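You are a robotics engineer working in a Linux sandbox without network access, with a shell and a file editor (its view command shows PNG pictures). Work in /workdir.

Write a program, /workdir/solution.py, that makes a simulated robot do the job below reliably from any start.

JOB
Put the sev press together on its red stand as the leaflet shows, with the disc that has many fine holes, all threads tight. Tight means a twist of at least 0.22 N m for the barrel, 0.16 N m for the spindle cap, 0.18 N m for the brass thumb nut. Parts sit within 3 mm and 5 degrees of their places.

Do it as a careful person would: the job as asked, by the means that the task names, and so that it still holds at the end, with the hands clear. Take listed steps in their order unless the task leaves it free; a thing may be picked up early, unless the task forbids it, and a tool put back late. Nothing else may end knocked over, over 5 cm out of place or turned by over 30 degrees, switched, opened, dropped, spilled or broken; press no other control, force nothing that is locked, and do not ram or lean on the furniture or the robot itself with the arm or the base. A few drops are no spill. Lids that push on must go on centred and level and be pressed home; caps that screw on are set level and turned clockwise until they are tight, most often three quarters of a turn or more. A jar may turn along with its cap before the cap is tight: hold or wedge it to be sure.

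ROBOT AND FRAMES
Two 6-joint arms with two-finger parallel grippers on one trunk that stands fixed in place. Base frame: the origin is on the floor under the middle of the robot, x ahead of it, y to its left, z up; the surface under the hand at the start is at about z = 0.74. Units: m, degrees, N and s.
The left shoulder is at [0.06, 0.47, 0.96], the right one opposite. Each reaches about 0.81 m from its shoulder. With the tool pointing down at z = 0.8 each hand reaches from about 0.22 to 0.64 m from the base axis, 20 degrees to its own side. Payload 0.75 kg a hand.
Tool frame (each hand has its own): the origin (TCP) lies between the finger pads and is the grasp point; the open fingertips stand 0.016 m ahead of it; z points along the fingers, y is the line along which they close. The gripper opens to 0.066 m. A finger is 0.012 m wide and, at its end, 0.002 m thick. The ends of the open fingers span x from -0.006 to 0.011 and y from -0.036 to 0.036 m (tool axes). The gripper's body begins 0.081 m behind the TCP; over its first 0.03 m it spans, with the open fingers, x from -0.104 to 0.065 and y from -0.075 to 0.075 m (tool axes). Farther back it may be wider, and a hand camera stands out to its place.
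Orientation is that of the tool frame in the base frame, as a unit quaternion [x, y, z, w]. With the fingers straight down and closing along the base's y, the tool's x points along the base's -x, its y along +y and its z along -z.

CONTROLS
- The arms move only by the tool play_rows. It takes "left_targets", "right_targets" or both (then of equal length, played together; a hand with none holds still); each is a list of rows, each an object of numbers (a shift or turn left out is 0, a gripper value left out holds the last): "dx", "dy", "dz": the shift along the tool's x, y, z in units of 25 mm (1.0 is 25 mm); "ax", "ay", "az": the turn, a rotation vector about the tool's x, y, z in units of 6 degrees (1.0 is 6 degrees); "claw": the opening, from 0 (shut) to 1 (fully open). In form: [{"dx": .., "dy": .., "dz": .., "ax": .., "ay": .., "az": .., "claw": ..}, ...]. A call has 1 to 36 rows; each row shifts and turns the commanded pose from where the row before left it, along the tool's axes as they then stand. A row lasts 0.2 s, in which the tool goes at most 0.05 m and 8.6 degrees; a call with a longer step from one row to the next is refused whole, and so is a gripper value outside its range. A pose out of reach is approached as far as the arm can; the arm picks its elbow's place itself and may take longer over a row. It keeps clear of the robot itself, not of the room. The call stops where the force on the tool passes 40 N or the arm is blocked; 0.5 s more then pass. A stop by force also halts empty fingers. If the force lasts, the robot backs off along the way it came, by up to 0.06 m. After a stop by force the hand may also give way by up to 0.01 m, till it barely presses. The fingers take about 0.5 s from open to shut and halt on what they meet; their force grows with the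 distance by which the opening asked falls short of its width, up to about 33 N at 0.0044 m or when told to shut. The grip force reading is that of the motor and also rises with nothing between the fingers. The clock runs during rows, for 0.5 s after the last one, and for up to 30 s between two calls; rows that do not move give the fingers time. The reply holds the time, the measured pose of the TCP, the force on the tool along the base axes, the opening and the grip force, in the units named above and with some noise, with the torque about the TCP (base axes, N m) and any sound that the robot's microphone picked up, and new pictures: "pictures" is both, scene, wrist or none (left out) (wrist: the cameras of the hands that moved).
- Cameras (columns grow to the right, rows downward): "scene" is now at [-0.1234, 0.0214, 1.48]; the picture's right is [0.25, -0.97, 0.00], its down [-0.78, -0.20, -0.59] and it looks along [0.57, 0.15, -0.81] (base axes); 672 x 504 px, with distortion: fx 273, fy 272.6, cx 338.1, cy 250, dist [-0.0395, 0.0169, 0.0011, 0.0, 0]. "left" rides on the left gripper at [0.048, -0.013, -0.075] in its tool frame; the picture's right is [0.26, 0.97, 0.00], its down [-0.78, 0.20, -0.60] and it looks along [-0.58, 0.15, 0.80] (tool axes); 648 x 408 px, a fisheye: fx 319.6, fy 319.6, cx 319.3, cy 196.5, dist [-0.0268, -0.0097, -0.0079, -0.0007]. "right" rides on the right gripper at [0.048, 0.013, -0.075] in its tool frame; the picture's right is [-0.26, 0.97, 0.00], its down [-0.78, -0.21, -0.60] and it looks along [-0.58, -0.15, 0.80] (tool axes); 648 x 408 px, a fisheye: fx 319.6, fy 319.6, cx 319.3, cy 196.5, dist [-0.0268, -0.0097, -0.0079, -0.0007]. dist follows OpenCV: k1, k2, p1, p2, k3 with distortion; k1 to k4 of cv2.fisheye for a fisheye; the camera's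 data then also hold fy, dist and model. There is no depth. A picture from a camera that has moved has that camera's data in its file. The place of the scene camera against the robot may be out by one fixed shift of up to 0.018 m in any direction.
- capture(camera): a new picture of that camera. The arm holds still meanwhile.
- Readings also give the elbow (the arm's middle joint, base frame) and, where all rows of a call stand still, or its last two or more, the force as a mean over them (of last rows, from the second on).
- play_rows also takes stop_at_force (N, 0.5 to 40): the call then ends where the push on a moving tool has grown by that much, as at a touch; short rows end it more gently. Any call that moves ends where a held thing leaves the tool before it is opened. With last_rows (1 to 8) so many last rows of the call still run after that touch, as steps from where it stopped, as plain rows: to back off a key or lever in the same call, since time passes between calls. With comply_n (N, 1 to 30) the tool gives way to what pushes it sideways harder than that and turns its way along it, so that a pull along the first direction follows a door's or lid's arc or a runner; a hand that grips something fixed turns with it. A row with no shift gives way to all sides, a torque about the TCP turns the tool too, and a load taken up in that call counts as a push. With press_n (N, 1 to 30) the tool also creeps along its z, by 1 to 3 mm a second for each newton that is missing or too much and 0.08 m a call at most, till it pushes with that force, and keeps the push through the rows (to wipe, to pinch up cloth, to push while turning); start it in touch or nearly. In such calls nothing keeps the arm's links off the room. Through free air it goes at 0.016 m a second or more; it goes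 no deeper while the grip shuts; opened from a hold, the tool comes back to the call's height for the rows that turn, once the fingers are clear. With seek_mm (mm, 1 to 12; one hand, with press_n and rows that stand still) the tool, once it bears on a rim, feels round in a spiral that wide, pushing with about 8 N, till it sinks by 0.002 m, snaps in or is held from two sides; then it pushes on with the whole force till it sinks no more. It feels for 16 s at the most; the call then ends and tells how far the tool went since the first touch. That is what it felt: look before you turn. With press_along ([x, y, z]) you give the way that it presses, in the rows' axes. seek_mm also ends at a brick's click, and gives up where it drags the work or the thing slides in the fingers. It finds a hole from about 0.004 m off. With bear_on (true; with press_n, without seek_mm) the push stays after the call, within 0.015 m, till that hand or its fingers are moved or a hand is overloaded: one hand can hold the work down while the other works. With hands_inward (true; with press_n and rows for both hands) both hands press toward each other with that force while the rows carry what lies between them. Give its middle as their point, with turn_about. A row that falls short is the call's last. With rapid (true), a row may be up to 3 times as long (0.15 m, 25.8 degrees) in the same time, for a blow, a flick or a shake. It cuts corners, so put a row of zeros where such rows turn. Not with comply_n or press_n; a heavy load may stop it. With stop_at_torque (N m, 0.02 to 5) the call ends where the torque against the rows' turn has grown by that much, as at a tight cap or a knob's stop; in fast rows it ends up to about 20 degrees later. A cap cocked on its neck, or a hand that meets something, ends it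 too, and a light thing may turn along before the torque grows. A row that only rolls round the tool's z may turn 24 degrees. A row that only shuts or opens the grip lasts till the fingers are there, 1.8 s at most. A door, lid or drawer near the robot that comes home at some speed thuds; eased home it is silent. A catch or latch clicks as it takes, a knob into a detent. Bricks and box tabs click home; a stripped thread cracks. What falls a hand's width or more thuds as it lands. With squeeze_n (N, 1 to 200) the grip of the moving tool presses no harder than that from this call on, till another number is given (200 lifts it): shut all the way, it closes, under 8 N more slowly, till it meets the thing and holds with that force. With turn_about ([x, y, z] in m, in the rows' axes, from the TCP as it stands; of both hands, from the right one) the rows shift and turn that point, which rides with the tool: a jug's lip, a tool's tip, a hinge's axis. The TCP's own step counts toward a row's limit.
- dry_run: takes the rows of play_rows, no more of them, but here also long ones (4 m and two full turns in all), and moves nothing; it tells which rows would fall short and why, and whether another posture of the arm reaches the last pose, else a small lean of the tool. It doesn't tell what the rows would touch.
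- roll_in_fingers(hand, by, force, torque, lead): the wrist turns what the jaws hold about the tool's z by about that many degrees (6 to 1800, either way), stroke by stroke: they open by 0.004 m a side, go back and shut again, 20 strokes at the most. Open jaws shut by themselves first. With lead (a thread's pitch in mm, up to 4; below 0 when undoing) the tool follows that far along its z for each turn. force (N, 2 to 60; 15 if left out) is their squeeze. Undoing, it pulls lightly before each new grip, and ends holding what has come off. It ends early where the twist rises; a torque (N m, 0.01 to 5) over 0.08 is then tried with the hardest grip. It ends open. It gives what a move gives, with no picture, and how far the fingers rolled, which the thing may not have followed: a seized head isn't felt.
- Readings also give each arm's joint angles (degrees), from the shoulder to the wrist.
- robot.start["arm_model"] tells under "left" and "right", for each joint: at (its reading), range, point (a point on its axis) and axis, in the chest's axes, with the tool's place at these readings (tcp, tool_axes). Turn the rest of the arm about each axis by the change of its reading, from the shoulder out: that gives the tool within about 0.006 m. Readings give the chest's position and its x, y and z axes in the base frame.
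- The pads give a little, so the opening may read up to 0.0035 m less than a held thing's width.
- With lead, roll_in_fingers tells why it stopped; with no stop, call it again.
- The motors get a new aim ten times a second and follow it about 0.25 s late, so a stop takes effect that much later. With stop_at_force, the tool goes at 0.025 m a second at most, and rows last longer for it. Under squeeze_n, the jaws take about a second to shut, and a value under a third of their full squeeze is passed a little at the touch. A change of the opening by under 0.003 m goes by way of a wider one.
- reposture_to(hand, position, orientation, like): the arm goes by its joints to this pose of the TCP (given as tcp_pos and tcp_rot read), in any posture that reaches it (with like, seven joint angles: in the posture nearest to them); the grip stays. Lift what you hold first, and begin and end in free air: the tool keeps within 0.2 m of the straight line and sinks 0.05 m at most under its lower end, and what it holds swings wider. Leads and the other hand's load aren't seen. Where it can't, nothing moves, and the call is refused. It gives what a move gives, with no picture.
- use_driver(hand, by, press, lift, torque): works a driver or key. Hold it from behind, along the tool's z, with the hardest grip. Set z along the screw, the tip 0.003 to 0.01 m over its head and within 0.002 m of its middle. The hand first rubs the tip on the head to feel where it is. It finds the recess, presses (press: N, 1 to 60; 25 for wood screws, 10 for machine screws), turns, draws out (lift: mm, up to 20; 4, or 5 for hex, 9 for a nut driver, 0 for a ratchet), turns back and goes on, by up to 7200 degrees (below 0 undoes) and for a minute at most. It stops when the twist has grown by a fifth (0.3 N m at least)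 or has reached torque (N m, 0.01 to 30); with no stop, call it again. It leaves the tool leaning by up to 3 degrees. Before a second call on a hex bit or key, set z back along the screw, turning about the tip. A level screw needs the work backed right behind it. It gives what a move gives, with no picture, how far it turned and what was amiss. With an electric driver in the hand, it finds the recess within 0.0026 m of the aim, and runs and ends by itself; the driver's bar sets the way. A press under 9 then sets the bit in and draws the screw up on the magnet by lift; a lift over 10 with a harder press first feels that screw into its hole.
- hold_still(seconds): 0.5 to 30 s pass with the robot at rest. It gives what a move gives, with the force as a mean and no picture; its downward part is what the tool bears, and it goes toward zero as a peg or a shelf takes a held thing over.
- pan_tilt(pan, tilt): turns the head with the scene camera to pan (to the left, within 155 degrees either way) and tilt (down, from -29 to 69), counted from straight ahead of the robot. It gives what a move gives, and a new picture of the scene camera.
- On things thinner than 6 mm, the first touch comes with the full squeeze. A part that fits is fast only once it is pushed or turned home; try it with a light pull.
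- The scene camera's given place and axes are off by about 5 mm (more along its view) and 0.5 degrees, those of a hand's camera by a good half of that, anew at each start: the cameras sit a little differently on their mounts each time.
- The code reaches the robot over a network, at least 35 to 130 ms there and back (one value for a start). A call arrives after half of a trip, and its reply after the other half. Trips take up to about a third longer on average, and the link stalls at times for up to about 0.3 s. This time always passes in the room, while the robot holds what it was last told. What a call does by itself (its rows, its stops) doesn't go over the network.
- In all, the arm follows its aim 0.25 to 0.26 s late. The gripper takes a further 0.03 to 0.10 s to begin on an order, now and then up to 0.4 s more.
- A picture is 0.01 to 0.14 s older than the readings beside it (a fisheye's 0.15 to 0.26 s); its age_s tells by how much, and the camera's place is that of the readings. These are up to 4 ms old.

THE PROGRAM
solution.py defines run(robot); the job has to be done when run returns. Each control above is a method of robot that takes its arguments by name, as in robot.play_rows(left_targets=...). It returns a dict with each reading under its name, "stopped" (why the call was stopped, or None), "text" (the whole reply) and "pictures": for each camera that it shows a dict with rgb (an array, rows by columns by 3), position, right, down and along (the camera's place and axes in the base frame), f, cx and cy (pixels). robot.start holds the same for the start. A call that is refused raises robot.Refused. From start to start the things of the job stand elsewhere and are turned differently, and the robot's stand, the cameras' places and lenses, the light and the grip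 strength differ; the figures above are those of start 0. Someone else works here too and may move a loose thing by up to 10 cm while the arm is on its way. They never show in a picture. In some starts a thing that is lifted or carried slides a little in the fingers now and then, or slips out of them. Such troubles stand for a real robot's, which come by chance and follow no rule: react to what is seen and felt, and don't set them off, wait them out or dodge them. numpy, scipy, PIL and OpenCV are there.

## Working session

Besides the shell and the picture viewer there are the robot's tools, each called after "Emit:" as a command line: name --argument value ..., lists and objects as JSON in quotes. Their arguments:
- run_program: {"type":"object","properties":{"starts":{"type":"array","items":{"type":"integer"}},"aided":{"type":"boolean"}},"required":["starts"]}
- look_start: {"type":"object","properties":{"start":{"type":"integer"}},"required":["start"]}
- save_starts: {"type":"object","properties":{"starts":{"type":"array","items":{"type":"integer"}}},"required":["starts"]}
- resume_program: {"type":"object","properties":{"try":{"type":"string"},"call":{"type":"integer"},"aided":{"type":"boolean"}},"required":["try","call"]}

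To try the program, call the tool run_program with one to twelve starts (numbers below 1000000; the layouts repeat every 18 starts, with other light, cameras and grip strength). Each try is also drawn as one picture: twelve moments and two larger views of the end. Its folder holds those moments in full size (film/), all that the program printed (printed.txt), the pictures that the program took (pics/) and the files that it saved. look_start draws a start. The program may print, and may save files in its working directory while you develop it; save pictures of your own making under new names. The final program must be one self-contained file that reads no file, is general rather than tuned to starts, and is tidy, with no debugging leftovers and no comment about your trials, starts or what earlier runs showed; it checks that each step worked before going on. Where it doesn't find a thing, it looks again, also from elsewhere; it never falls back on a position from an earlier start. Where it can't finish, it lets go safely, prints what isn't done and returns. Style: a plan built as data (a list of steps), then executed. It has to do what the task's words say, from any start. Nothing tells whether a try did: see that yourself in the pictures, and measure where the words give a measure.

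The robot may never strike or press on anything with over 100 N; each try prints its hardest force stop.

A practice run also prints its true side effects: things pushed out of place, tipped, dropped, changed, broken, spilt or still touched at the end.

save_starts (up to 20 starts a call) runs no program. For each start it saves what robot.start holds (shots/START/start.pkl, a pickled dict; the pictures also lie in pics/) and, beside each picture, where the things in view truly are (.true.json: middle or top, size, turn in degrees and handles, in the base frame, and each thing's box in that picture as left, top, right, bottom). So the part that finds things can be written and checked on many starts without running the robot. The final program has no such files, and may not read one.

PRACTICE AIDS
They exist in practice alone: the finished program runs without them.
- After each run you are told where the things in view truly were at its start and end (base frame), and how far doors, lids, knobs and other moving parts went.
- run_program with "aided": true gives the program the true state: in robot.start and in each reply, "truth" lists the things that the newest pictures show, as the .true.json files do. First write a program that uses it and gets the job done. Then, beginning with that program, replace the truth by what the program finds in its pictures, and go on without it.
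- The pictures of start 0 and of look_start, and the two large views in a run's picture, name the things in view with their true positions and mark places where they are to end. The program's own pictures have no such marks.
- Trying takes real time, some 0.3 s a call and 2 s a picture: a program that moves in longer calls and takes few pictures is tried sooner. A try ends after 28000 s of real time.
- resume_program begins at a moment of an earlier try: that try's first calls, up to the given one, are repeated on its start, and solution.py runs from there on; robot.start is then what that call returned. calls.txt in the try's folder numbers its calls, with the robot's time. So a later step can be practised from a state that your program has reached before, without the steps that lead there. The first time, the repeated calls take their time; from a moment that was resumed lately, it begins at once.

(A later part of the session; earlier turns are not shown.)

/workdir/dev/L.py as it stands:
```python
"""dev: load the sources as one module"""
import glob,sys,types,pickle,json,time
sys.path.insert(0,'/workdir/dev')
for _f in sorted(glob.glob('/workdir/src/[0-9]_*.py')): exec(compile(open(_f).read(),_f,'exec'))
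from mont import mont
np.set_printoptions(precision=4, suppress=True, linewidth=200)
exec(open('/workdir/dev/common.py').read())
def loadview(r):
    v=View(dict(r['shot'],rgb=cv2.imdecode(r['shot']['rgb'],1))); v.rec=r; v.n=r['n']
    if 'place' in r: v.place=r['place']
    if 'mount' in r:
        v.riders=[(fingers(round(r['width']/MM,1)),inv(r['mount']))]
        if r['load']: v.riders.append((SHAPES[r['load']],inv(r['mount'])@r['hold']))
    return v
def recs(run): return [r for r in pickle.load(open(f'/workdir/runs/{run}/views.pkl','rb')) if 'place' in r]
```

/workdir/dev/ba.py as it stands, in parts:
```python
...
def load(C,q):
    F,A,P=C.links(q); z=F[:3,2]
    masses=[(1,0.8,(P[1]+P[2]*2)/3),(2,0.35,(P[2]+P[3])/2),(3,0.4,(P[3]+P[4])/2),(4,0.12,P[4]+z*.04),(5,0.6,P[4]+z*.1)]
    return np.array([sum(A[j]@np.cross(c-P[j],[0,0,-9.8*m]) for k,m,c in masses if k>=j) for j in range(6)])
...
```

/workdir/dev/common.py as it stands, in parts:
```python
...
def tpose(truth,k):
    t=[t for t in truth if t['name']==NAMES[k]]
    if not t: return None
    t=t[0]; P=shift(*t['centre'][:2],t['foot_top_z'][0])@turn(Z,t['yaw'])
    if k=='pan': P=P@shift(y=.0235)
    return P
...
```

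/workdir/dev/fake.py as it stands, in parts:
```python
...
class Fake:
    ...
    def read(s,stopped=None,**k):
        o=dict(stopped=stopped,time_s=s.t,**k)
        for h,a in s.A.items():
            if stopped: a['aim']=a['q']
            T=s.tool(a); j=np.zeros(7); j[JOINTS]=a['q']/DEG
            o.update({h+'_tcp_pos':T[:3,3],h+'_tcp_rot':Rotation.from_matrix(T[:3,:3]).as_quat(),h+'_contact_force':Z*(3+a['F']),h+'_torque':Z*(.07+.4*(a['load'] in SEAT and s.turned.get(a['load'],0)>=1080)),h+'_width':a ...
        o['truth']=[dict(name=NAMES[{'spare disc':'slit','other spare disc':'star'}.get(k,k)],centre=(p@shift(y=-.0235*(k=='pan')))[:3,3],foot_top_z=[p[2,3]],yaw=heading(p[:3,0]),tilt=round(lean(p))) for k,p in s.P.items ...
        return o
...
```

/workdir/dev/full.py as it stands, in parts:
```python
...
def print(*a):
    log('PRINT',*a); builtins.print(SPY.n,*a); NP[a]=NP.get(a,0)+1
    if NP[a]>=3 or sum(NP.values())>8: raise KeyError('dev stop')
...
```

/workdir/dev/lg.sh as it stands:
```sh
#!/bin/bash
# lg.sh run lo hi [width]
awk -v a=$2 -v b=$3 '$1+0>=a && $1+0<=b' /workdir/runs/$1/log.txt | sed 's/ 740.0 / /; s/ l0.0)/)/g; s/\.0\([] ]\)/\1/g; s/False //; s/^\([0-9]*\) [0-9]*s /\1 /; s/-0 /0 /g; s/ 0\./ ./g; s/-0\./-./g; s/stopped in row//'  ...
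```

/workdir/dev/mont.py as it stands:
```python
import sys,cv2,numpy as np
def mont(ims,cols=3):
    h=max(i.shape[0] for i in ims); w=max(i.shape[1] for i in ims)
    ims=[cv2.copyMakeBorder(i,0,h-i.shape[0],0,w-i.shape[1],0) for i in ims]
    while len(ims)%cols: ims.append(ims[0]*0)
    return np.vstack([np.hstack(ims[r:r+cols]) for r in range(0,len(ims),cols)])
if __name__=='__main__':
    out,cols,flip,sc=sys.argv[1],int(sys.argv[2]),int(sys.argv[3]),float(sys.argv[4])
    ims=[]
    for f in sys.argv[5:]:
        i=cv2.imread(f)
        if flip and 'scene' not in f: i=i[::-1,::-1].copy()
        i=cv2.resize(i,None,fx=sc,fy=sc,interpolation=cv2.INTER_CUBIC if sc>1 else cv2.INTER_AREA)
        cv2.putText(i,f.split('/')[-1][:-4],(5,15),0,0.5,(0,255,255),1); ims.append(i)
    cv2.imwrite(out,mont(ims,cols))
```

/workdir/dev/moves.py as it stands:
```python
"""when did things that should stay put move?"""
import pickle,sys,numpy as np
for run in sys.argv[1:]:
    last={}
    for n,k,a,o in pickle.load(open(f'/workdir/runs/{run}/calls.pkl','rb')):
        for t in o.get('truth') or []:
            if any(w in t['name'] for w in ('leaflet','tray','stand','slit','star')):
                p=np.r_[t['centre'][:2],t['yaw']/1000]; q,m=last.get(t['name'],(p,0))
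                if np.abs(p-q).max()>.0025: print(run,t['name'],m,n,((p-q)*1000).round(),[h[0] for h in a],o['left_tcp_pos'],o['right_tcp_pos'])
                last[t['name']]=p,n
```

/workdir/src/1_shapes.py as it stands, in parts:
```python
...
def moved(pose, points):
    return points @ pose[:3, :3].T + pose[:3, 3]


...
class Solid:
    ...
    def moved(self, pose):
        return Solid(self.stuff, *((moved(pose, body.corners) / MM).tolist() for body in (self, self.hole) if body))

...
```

View /tmp/s.png

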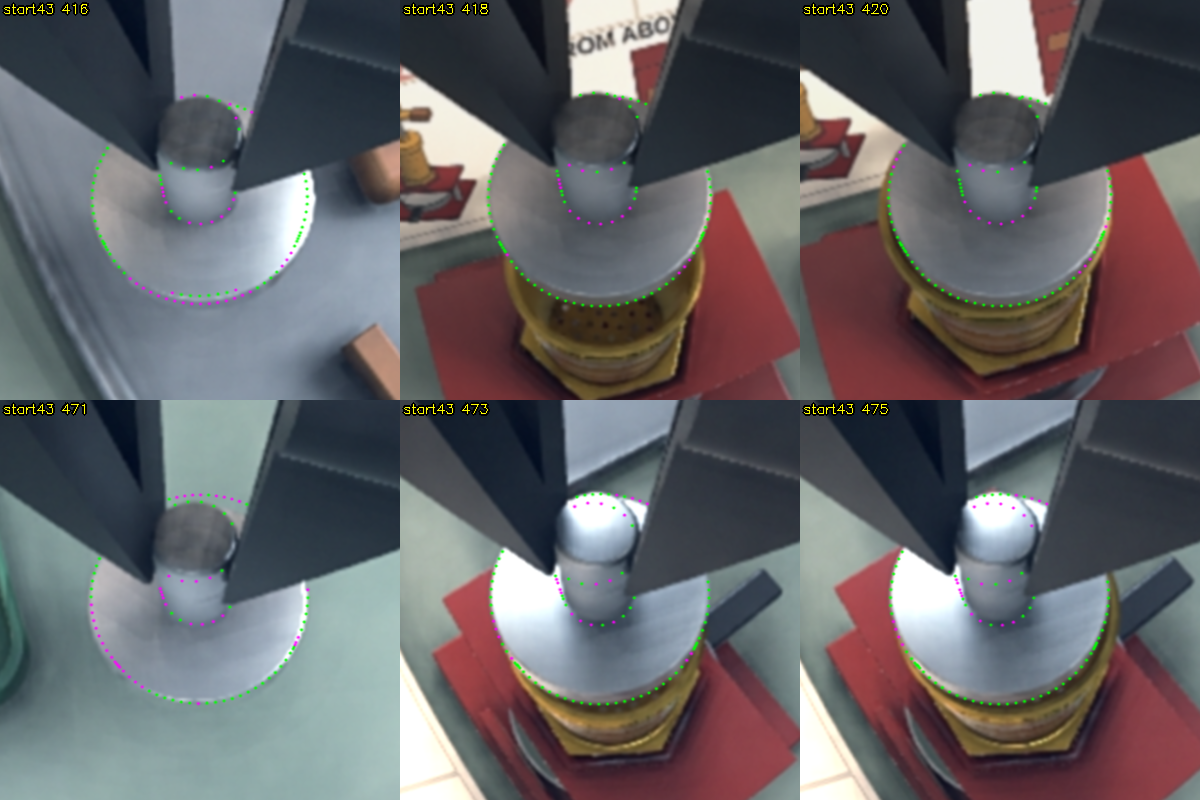

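```bash
cd /workdir && export OPENBLAS_NUM_THREADS=1; dev/lg.sh 017_start42 560 650 170 | head -40; python3 dev/moves.py 017_start42 | tail -22 | cut -c1-150; python3 - <<'E'
import pickle
for n,k,a,o in pickle.load(open('/workdir/runs/017_start41/calls.pkl','rb'))[:30]:
    for t in o.get('truth') or []: 
        if t['name'] in('piston','barrel','brass thumb nut') and n==6: print(t)
E
```

```text
564 press 2 .77/198 [0 -.3 0 | 0 0 0] true (484 168 y-117.0)
564 MEASURE handle .78/192 (-.1 0 216.1 y-119.6) true (-.9 -.5 216 y-120 t0) 
564 MARK handle
569 seek nut 2 1 .87/31 (304.6 139.1 4.9 y116.8) true (304.4 136 4 y85 t0)
569 PICK right nut tilt (-20, 0) eff .20 open 40 (471.8 -161.5 744.8 y-.2)
571 confirm nut .76 [0.1 .6 .3 | 0 0 -.3]
573 confirm nut .63 [0.9 .3 .1 | 0 0 .1]
578 advance left .8 [-1.5 -.1 .3 | .1 -.2 0] P 5.8 
584 inhand nut [0.7 .1 -2.2 | 0 -3.8 .1] .81 (305.3 137.4 34.1 y116.4 l3.4) true (305.8 135.6 31 y85 t0) w .025
584 LAY right nut (360 30 744.4 y29.8)
585   stopped:  13 (right hand): the held thing left the tool; the commanded pose is now the measured one
585 PRINT Trouble: the right arm was stopped on its way:  13 (right hand): the held thing left the tool; the commanded pose is now the measured one; trying again.
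593 press 2 .73/539 [-.5 -.5 0 | 0 0 0] true (484 168 y-117.0)
597 seek nut 2 1 .01/-19 (186.2 -66.2 4.5 y116.9) true (108.8 -10.8 0 y-22 t180)
597 seek nut 2 9 .86/33 (109.5 -9.4 18.2 y116.4 l180.0) true (108.8 -10.8 0 y-22 t180)
601 seek nut 2 1 .83/23 (110.2 -10.9 18.2 y120.8 l180.0) true (108.8 -10.8 0 y-22 t180)
601 PICK left nut tilt (40, 0) eff 1.08 open 40 (425.7 79.2 758 y3.9 l180.0)
603 confirm nut .59 [1.8 -.5 -.1 | 0 0 -.6]
605 confirm nut .52 [-.1 -.2 .1 | 0 0 0]
611 advance left 1 [-.6 -.8 .9 | -.1 .1 .1] P 7.4 
615 inhand nut [-1.2 .2 -.2 | -.2 4.3 -4.8] .57 (108.4 -12.6 40.9 y124.3 l175.5) true (107.9 -13.5 23 y-22 t179) w .0249
615 LAY left nut (369.1 443.2 757.7 y-41.1 l90.0)
618 inhand nut [0.5 -.4 .1 | 0 0 .3] .46 (-187.4 -224.2 47.5 y73.6 l90.5) true (-196.9 -221.5 29 y-104 t86) w .0245
622 advance left 2.2 [1.7 -.6 2.2 | -.1 -.6 .1] P 13.1 (-198.2 -221.1 2 y-103 t86)
630 seek nut 2 1 .65/17 (-185.4 -227.1 18.3 y-105.4 l90.0) true (-197.3 -222.9 -1 y-107 t90)
630 PICK left nut tilt (46, 0) eff 1.89 open 40 (366.9 440.6 758.1 y137.7 l90.0)
632 confirm nut .56 [0.5 0 -.1 | 0 0 -2.9]
634 confirm nut .52 [-.9 .6 -.2 | 0 0 -4.7]
641 advance left 1.6 [1.6 -.5 1.5 | -.2 -.2 .5] P 6.6 
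647 inhand nut [0 -.3 0 | 0 0 .5] .54 (-184.6 -230.4 44.5 y-113.4 l90.4) true (-195.5 -226.4 24 y-111 t90) w .0246
647 LAY left nut (510 495 744.7 y77.7)
647 PRINT Trouble: a pose is out of the left arm's reach; trying again.
647 LAY left nut (495 435 744.7 y69.5)
647 PRINT Trouble: a pose is out of the left arm's reach; trying again.
647 LAY left nut (495 435 744.7 y69.5)
647 PRINT Trouble: a pose is out of the left arm's reach; trying again.
647 FINAL pan(-.7 -1.6 8 y0 t0) ring(0 0 66 y-3 t0) disc(-.5 .9 70 y4 t0) barrel(0 0 72 y179 t0) piston(0 0 72 y68 t0) cap(0 0 149 y69 t0) handle(-.9 -.5 216 y-120 t0) nu
647 CPU {'travel': 9, 'calibrate': 14, 'put_down': 0, 'review': 9, 'seek': 67, 'survey': 43, 'close_views': 6, 'find_press': 21, 'way_in': 10, 'grips': 8, 'hover': 1, 'co
647 Traceback (most recent call last):
647 END cpu 195 real 1211 {'play_rows': [514.0, 789], 'pan_tilt': [1.0, 2], 'capture': [132.0, 136]}
017_start42 star disc 639 640 [ 0. -4. -6.] ['l'] [0.3872, 0.4534, 0.7668] [0.3203, -0.5636, 0.9936]
017_start42 star disc 640 641 [-1. -3.  0.] ['l'] [0.3861, 0.4509, 0.7658] [0.3203, -0.5636, 0.9936]
017_start42 star disc 644 645 [ 3. -5.  4.] ['l'] [0.3844, 0.4511, 0.7643] [0.3203, -0.5636, 0.9936]
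017_start42 star disc 645 646 [  1. -12.  -6.] ['l'] [0.3813, 0.4519, 0.7906] [0.3203, -0.5636, 0.9936]
{'name': 'piston', 'centre': [0.394, -0.03, 0.76], 'size': [0.043, 0.043, 0.032], 'yaw': -90.0, 'tilt': 0, 'foot_top_z': [0.744, 0.776]}
{'name': 'barrel', 'centre': [0.569, -0.069, 0.784], 'size': [0.05, 0.05, 0.088], 'yaw': 15.0, 'tilt': 0, 'foot_top_z': [0.74, 0.828]}
{'name': 'brass thumb nut', 'centre': [0.318, 0.192, 0.749], 'size': [0.026, 0.026, 0.018], 'yaw': -48.0, 'tilt': 0, 'foot_top_z': [0.74, 0.758]}
```

```bash
cd /workdir && export OPENBLAS_NUM_THREADS=1; cat dev/ed.py; cat dev/mock.py; python3 - <<'E'
exec(open('/workdir/dev/L.py').read())
for s in range(18):
    T={}
    for f in glob.glob(f'/workdir/shots/{s}/pics/*.true.json'):
        j=json.load(open(f)); j=j if isinstance(j,list) else j.get('things',j)
        for t in j: T[t['name']]=t
    if 'green tray' in T:
        P=tpose(list(T.values()),'green tray')
        print(s,T['green tray']['yaw'],T['green tray']['size'],[(moved(inv(P),np.array(t['centre']))*1e3).round().astype(int).tolist() for k,t in T.items() if 'disc' in k])
E
```

```text
def sub(f,a,b,n=1):
    t=open(f).read(); assert a in t,(f,a); open(f,'w').write(t.replace(a,b) if n==0 else t.replace(a,b,n))
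def cut(f,a,b,new):
    t=open(f).read(); i=t.index(a); j=t.index(b,i+1) if b else len(t); open(f,'w').write(t[:i]+new+t[j:])
"""offline planning check with true layouts"""
exec(open('/workdir/dev/L.py').read())
class R: Refused=RuntimeError
def cell(s):
    r=R(); r.start=pickle.load(open(f'/workdir/shots/{s}/start.pkl','rb')); c=Fitter(r); T=[]
    for f in glob.glob(f'/workdir/shots/{s}/pics/*.true.json'):
        t=json.load(open(f)); T+=t if isinstance(t,list) else t['things']
    for run in glob.glob(f'/workdir/runs/011_start{s+18}'): T+=recs(run.split('/')[-1])[-3]['truth']
    for k in SHAPES:
        j={'spare disc':'slit','other spare disc':'star'}.get(k,k); p=tpose(T,j)
        if p is not None:
            t=[t for t in T if t['name']==NAMES[j]][0]
            if t['tilt']>45: p=p@next(rests(k,[180 if t['tilt']>150 else 90]))
            elif t['tilt']: p[2,3]=t['centre'][2]-.007
            c.places[k]=p
    return c
if __name__=='__main__':
  for s in map(int,sys.argv[1:]):
    c=cell(s); out=[]; t0=time.process_time()
    def pick(g): out.append(f'{g.arm.side[0].upper()}{g.kind[0]}/{g.effort:.1f}'); g.arm.load,g.arm.hold=g.name,g.hold; c.places.pop(g.name)
    def lay(a,goal): c.places[a.load]=goal if not 1<lean(goal)<80 else shift(*middle(a.load,goal)[:2],c.floors(goal[None,:3,3])[0])@turn(Z,heading(goal[:3,0])); out.append('>(%.2f,%.2f,l%.0f)'%(*goal[:2,3],lean(goal))); a.load=None
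    c.pick=pick; c.lay_down=lay; c.locate=lambda n:None
    for st in PLAN:
        out.append('| '+st.part)
        f={'pan':lambda h:c.way_in(st,h),'ring':lambda h:c.from_above(st,h,range(0,360,60)),'handle':lambda h:c.from_above(st,h,range(0,360,90))}.get(st.part,(lambda h:c.stroke(st,h)) if st.twist else (lambda h:c.from_above(st,h,range(0,360,20))))
        try:
            c.fetch(st.part,lambda h:f(h)[0]); r=f(c.worker.hold); out.append('=%.1f'%r[0]+(' %.0f'%r[2] if st.twist else ' w%.0f,%.0f'%(r[1][0][0,3]*1e3,heading(r[1][0][:3,0])) if st.part=='pan' else ''))
        except Trouble as e: out.append('FAIL '+str(e))
        c.worker.load=None; c.places[st.part]=c.seat(st); c.mounted.append(st.part)
    print(s,'%.0fs'%(time.process_time()-t0),'' if 'leaflet' in c.places else 'noleaf',' '.join(out).replace('0.','.'),flush=True)
0 -94.0 [0.25, 0.23, 0.018] [[0, -72, 19], [78, -72, 19]]
1 -88.0 [0.25, 0.23, 0.018] [[-1, -72, 19], [78, -72, 19], [-79, -71, 19]]
3 -89.0 [0.25, 0.23, 0.018] [[0, -72, 19], [78, -72, 19], [-78, -72, 19]]
4 -86.0 [0.25, 0.23, 0.018] [[0, -72, 19], [78, -72, 19], [-78, -72, 19]]
5 -93.0 [0.25, 0.23, 0.018] [[1, -72, 19], [79, -72, 19], [-77, -73, 19]]
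6 -90.0 [0.25, 0.23, 0.018] [[0, -72, 19], [78, -72, 19], [-78, -72, 19]]
8 -89.0 [0.25, 0.23, 0.018] [[0, -72, 19], [78, -72, 19], [-78, -73, 19]]
9 -86.0 [0.25, 0.23, 0.018] [[-1, -72, 19], [77, -73, 19], [-78, -72, 19]]
10 -93.0 [0.25, 0.23, 0.018] [[0, -71, 19], [78, -72, 19]]
11 -95.0 [0.25, 0.23, 0.018] [[-1, -72, 19], [78, -73, 19], [-79, -72, 19]]
12 -74.0 [0.25, 0.23, 0.018] [[-1, -72, 19], [78, -72, 19], [-79, -72, 19]]
13 -84.0 [0.25, 0.23, 0.018] [[-1, -72, 19], [78, -73, 19], [-78, -72, 19]]
15 -87.0 [0.25, 0.23, 0.018] [[-1, -72, 19], [77, -72, 19], [-79, -71, 19]]
16 -73.0 [0.25, 0.23, 0.018] [[1, -72, 19], [79, -71, 19], [-77, -73, 19]]
17 -94.0 [0.25, 0.23, 0.018] [[0, -72, 19], [78, -73, 19]]
```

```bash
cd /workdir && cat dev/fake.py | cut -c1-240
```

```text
"""fake.py LAYOUT [seed] [trouble rate]: crude stand-in robot that runs solution.py offline, to catch program errors"""
import os,runpy
__name__='x'
exec(open('/workdir/dev/mock.py').read())
COL=dict(red=(170,50,50),steel=(200,200,205),dark=(50,50,58),brass=(190,150,50),wood=(175,115,85),paper=(225,220,215),green=(60,130,105),grey=(120,122,135),finger=(35,38,45),unseen=(35,38,45))
SEAT={s.part:s for s in PLAN}
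class Fake:
    class Refused(Exception): pass
    def __init__(s,n,seed,rate):
        c=cell(n); s.c=c; s.P=c.places; s.rng=np.random.default_rng(seed); s.rate=rate; s.t=0; s.st=st=c.robot.start; s.on=[]; s.turned={}
        if 'green tray' not in s.P:
            g=s.P['green tray']=shift(z=-.018)@s.P['disc']@shift(y=.072)
        s.P.setdefault('other spare disc',s.P['disc']@shift(-.078)); s.P.setdefault('leaflet',shift(.72,.15,TABLE)@turn(Z,-90))
        s.A={a.side:dict(ch=a.chain,q=a.joints(),aim=a.joints(),fr=a.friction,w=.066,m=a.mount,load=None,F=0.) for a in c.arms}
        s.start=dict(st,**s.read()); s.start['pictures']=st['pictures']
    def tool(s,a): return a['ch'].pose(a['q'])
    def read(s,stopped=None,**k):
        o=dict(stopped=stopped,time_s=s.t,**k)
        for h,a in s.A.items():
            if stopped: a['aim']=a['q']
            T=s.tool(a); j=np.zeros(7); j[JOINTS]=a['q']/DEG
            o.update({h+'_tcp_pos':T[:3,3],h+'_tcp_rot':Rotation.from_matrix(T[:3,:3]).as_quat(),h+'_contact_force':Z*(3+a['F']),h+'_torque':Z*(.07+.4*(a['load'] in SEAT and s.turned.get(a['load'],0)>=1080)),h+'_width':a['w'],h+'_joint angl
        o['truth']=[dict(name=NAMES[{'spare disc':'slit','other spare disc':'star'}.get(k,k)],centre=(p@shift(y=-.0235*(k=='pan')))[:3,3],foot_top_z=[p[2,3]],yaw=heading(p[:3,0]),tilt=round(lean(p))) for k,p in s.P.items()]
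        return o
    def shot(s,cam,place):
        sh=dict(s.st['pictures'][cam],position=place[:3,3],right=place[:3,0],down=place[:3,1],along=place[:3,2]); H,W=sh['rgb'].shape[:2]
        if not hasattr(s,cam):
            K=np.array([[sh['f'],0,sh['cx']],[0,sh['fy'],sh['cy']],[0,0,1]]); uv=np.dstack(np.indices((H,W))[::-1]).reshape(-1,1,2).astype(float)
            r=np.c_[(cv2.fisheye if cam!='scene' else cv2).undistortPoints(uv,K,np.array(sh['dist'],float))[:,0],np.ones(H*W)]; setattr(s,cam,r/norm(r,axis=1)[:,None])
        eye=place[:3,3]; rays=getattr(s,cam)@place[:3,:3].T; D=np.where(rays[:,2]<-.01,(TABLE-eye[2])/np.minimum(rays[:,2],-.01),5); C=np.tile((165.,172,158),(H*W,1))
        for shape,p in [(SHAPES[k],p) for k,p in s.P.items()]+[(fingers(round(a['w']/MM,1)),s.tool(a)) for a in s.A.values()]:
            e=moved(inv(p),eye)
            for so in shape:
                d=moved(p,so.corners)-eye; d/=norm(d,axis=1)[:,None]; m=d.mean(0)/norm(d.mean(0)); i=np.nonzero(rays@m>=(d@m).min()-1e-3)[0]; r=rays[i]@p[:3,:3]
                lo,hi=((b-e)/r for b in (so.corners.min(0),so.corners.max(0))); k=np.minimum(lo,hi).max(1)<np.maximum(lo,hi).min(1); i,r=i[k],r[k]
                if not len(i): continue
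                t=so.depth(e,r); k=t<D[i]; D[i[k]]=t[k]; C[i[k]]=COL[so.stuff] if so is not SHAPES['piston'][1] and so is not SHAPES['cap'][4] else (130,130,140)
                if p is s.P['disc']:
                    q=(e+r[k]*t[k,None])[:,:2]; C[i[k][(norm(q%.005-.0025,axis=1)<.0011)&(norm(q,axis=1)<.018)]]*=.3
        Q=(rays*D[:,None]).reshape(H,W,3); n=np.cross(np.gradient(Q,axis=0),np.gradient(Q,axis=1)); n/=norm(n,axis=2)[...,None]+1e-15
        sh['rgb']=np.clip(cv2.GaussianBlur(C.reshape(H,W,3)*cv2.medianBlur((.7+.3*n@(.3,.3,.9)).astype(np.float32),5)[...,None],(0,0),.6),0,255).astype(np.uint8); return s.read(pictures={cam:sh})
    def capture(s,camera): return s.shot(camera,s.tool(s.A[camera])@s.A[camera]['m'])
    def pan_tilt(s,pan,tilt): return s.shot('scene',shift(*s.st['pictures']['scene']['position'])@turn(Z,pan-90)@turn(X,-90-tilt))
    def hold_still(s,seconds): return s.read()
    def rel(s,k): return inv(s.P['stand']@shift(z=SEAT[k].seat*MM))@s.P[k]
    def at(s,k): return k in SEAT and norm(s.rel(k)[:2,3])<.003 and lean(s.P[k])<8 and k!='pan'
    def fall(s,k,tumble=False):
        p=s.P[k]
        if s.at(k):
            if k not in s.on: s.on.append(k)
            if not SEAT[k].twist: s.P[k]=s.P['stand']@shift(z=SEAT[k].seat*MM)@turn(Z,heading(s.rel(k)[:3,0]))
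            return
        tip=s.rng.choice([0,*PARTS[k].falls]) if tumble else min([0,*PARTS[k].falls],key=lambda t:abs(t-lean(p))-25*(t==0)); m=middle(k,p)
        while tumble and s.c.clearance(np.r_[m[:2],TABLE+.03][None],[k,'green tray','grey tray'])<extent(k)[1].max() : m=m+s.rng.normal(0,.01,3)
        s.P[k]=shift(*m[:2],s.c.floors(m[None])[0] if k!='pan' else TABLE+.004+.004*(norm(s.rel(k)[:2,3])<.05))@turn(Z,heading(p[:3,0]))@next(rests(k,[tip]))
    def play_rows(s,left_targets=None,right_targets=None,**o):
        a=s.A['left' if left_targets else 'right']; rows=left_targets or right_targets; assert 0<len(rows)<=36; s.t+=.5+.2*len(rows)
        for r in rows:
            v=np.array([r.get(k,0.) for k in ('dx','dy','dz','ax','ay','az')])*np.repeat([.025,6*DEG],3)
            if norm(v[:3])>.05 or norm(v[3:])>8.6*DEG: raise s.Refused('long row')
            a['aim']=a['ch'].joints(a['ch'].pose(a['aim'])@nudged(np.eye(4),v),a['aim']); lo,hi=a['fr'](a['q']); a['q']=np.clip(a['q'],a['aim']-hi,a['aim']-lo); k=a['load']; a['F']=0.
            if k:
                old=s.P[k]; s.P[k]=s.tool(a)@a['hold']
                if s.at(k):
                    full=SEAT[k].turns*360; z=.002*(full-s.turned.get(k,0))/360-s.rel(k)[2,3]
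                    if (z>-.0015 or 'press_n' in o) and full: s.turned[k]=max(0,s.turned.get(k,0)-between(old,s.P[k])[5]/DEG)
                    if z>-1e-4 or 'press_n' in o: a['aim']=a['ch'].joints(shift(z=z*('press_n' in o))@a['ch'].pose(a['aim']),a['aim']); a['q']=a['ch'].joints(shift(z=z)@s.tool(a),a['q']); s.P[k]=s.tool(a)@a['hold']; a['F']=4+z*1e4
                    if full and s.turned.get(k,0)>full: s.turned[k]=full; return s.read('torque')
                elif s.rng.random()<s.rate/40: s.fall(k,True); a['load']=None; a['w']=0.; print('FAKE drop',k,ps(s.P[k])); return s.read('the held thing left the tool')
            if 'claw' in r:
                w=r['claw']*.066
                if k and w>a['w']: s.fall(k); a['load']=None
                if not a['load']:
                    T=s.tool(a); line=moved(T@PINCH,np.linspace(-1,1,133)[:,None]*Y*a['w']/2); a['w']=w
                    for k in PARTS if w==0 else []:
                        hit=np.nonzero(np.min([so.distance(moved(inv(s.P[k]),line+T[:3,2]*z)) for so in SHAPES[k] for z in (0,.002)],0)<.001)[0]
                        if len(hit): a.update(load=k,hold=inv(T)@s.P[k],w=norm(line[hit[-1]]-line[hit[0]])-.002)
        if s.rng.random()<s.rate/40 and not any(a['load'] for a in s.A.values()):
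            k=s.rng.choice([k for k in [*SEAT,'stand'] if k not in s.on and k!='disc' and not(k in('pan','stand') and norm(s.rel('pan')[:2,3])<.05)] or ['leaflet']); p=nudged(s.P[k],np.r_[s.rng.normal(0,.04,2),0,0,0,s.rng.normal(0,.1)])
            if s.c.clearance(moved(p,part_points(k))+.002*Z,[k])>0: s.P[k]=p; print('FAKE move',k)
        return s.read()
a=[*map(float,sys.argv[1:]),0,0]; R=Fake(int(a[0]),int(a[1]),a[2]); d=f'/workdir/runs/fake{int(a[0])}'; os.system(f'rm -rf {d}; mkdir -p {d}'); os.chdir(d)
runpy.run_path('/workdir/solution.py')['run'](R); print('fake',a[0],'cpu %.0f'%time.process_time(),s_:=' '.join(k+ps(R.rel(k)) for k in SEAT if norm(R.rel(k)[:3,3])>.003))
```

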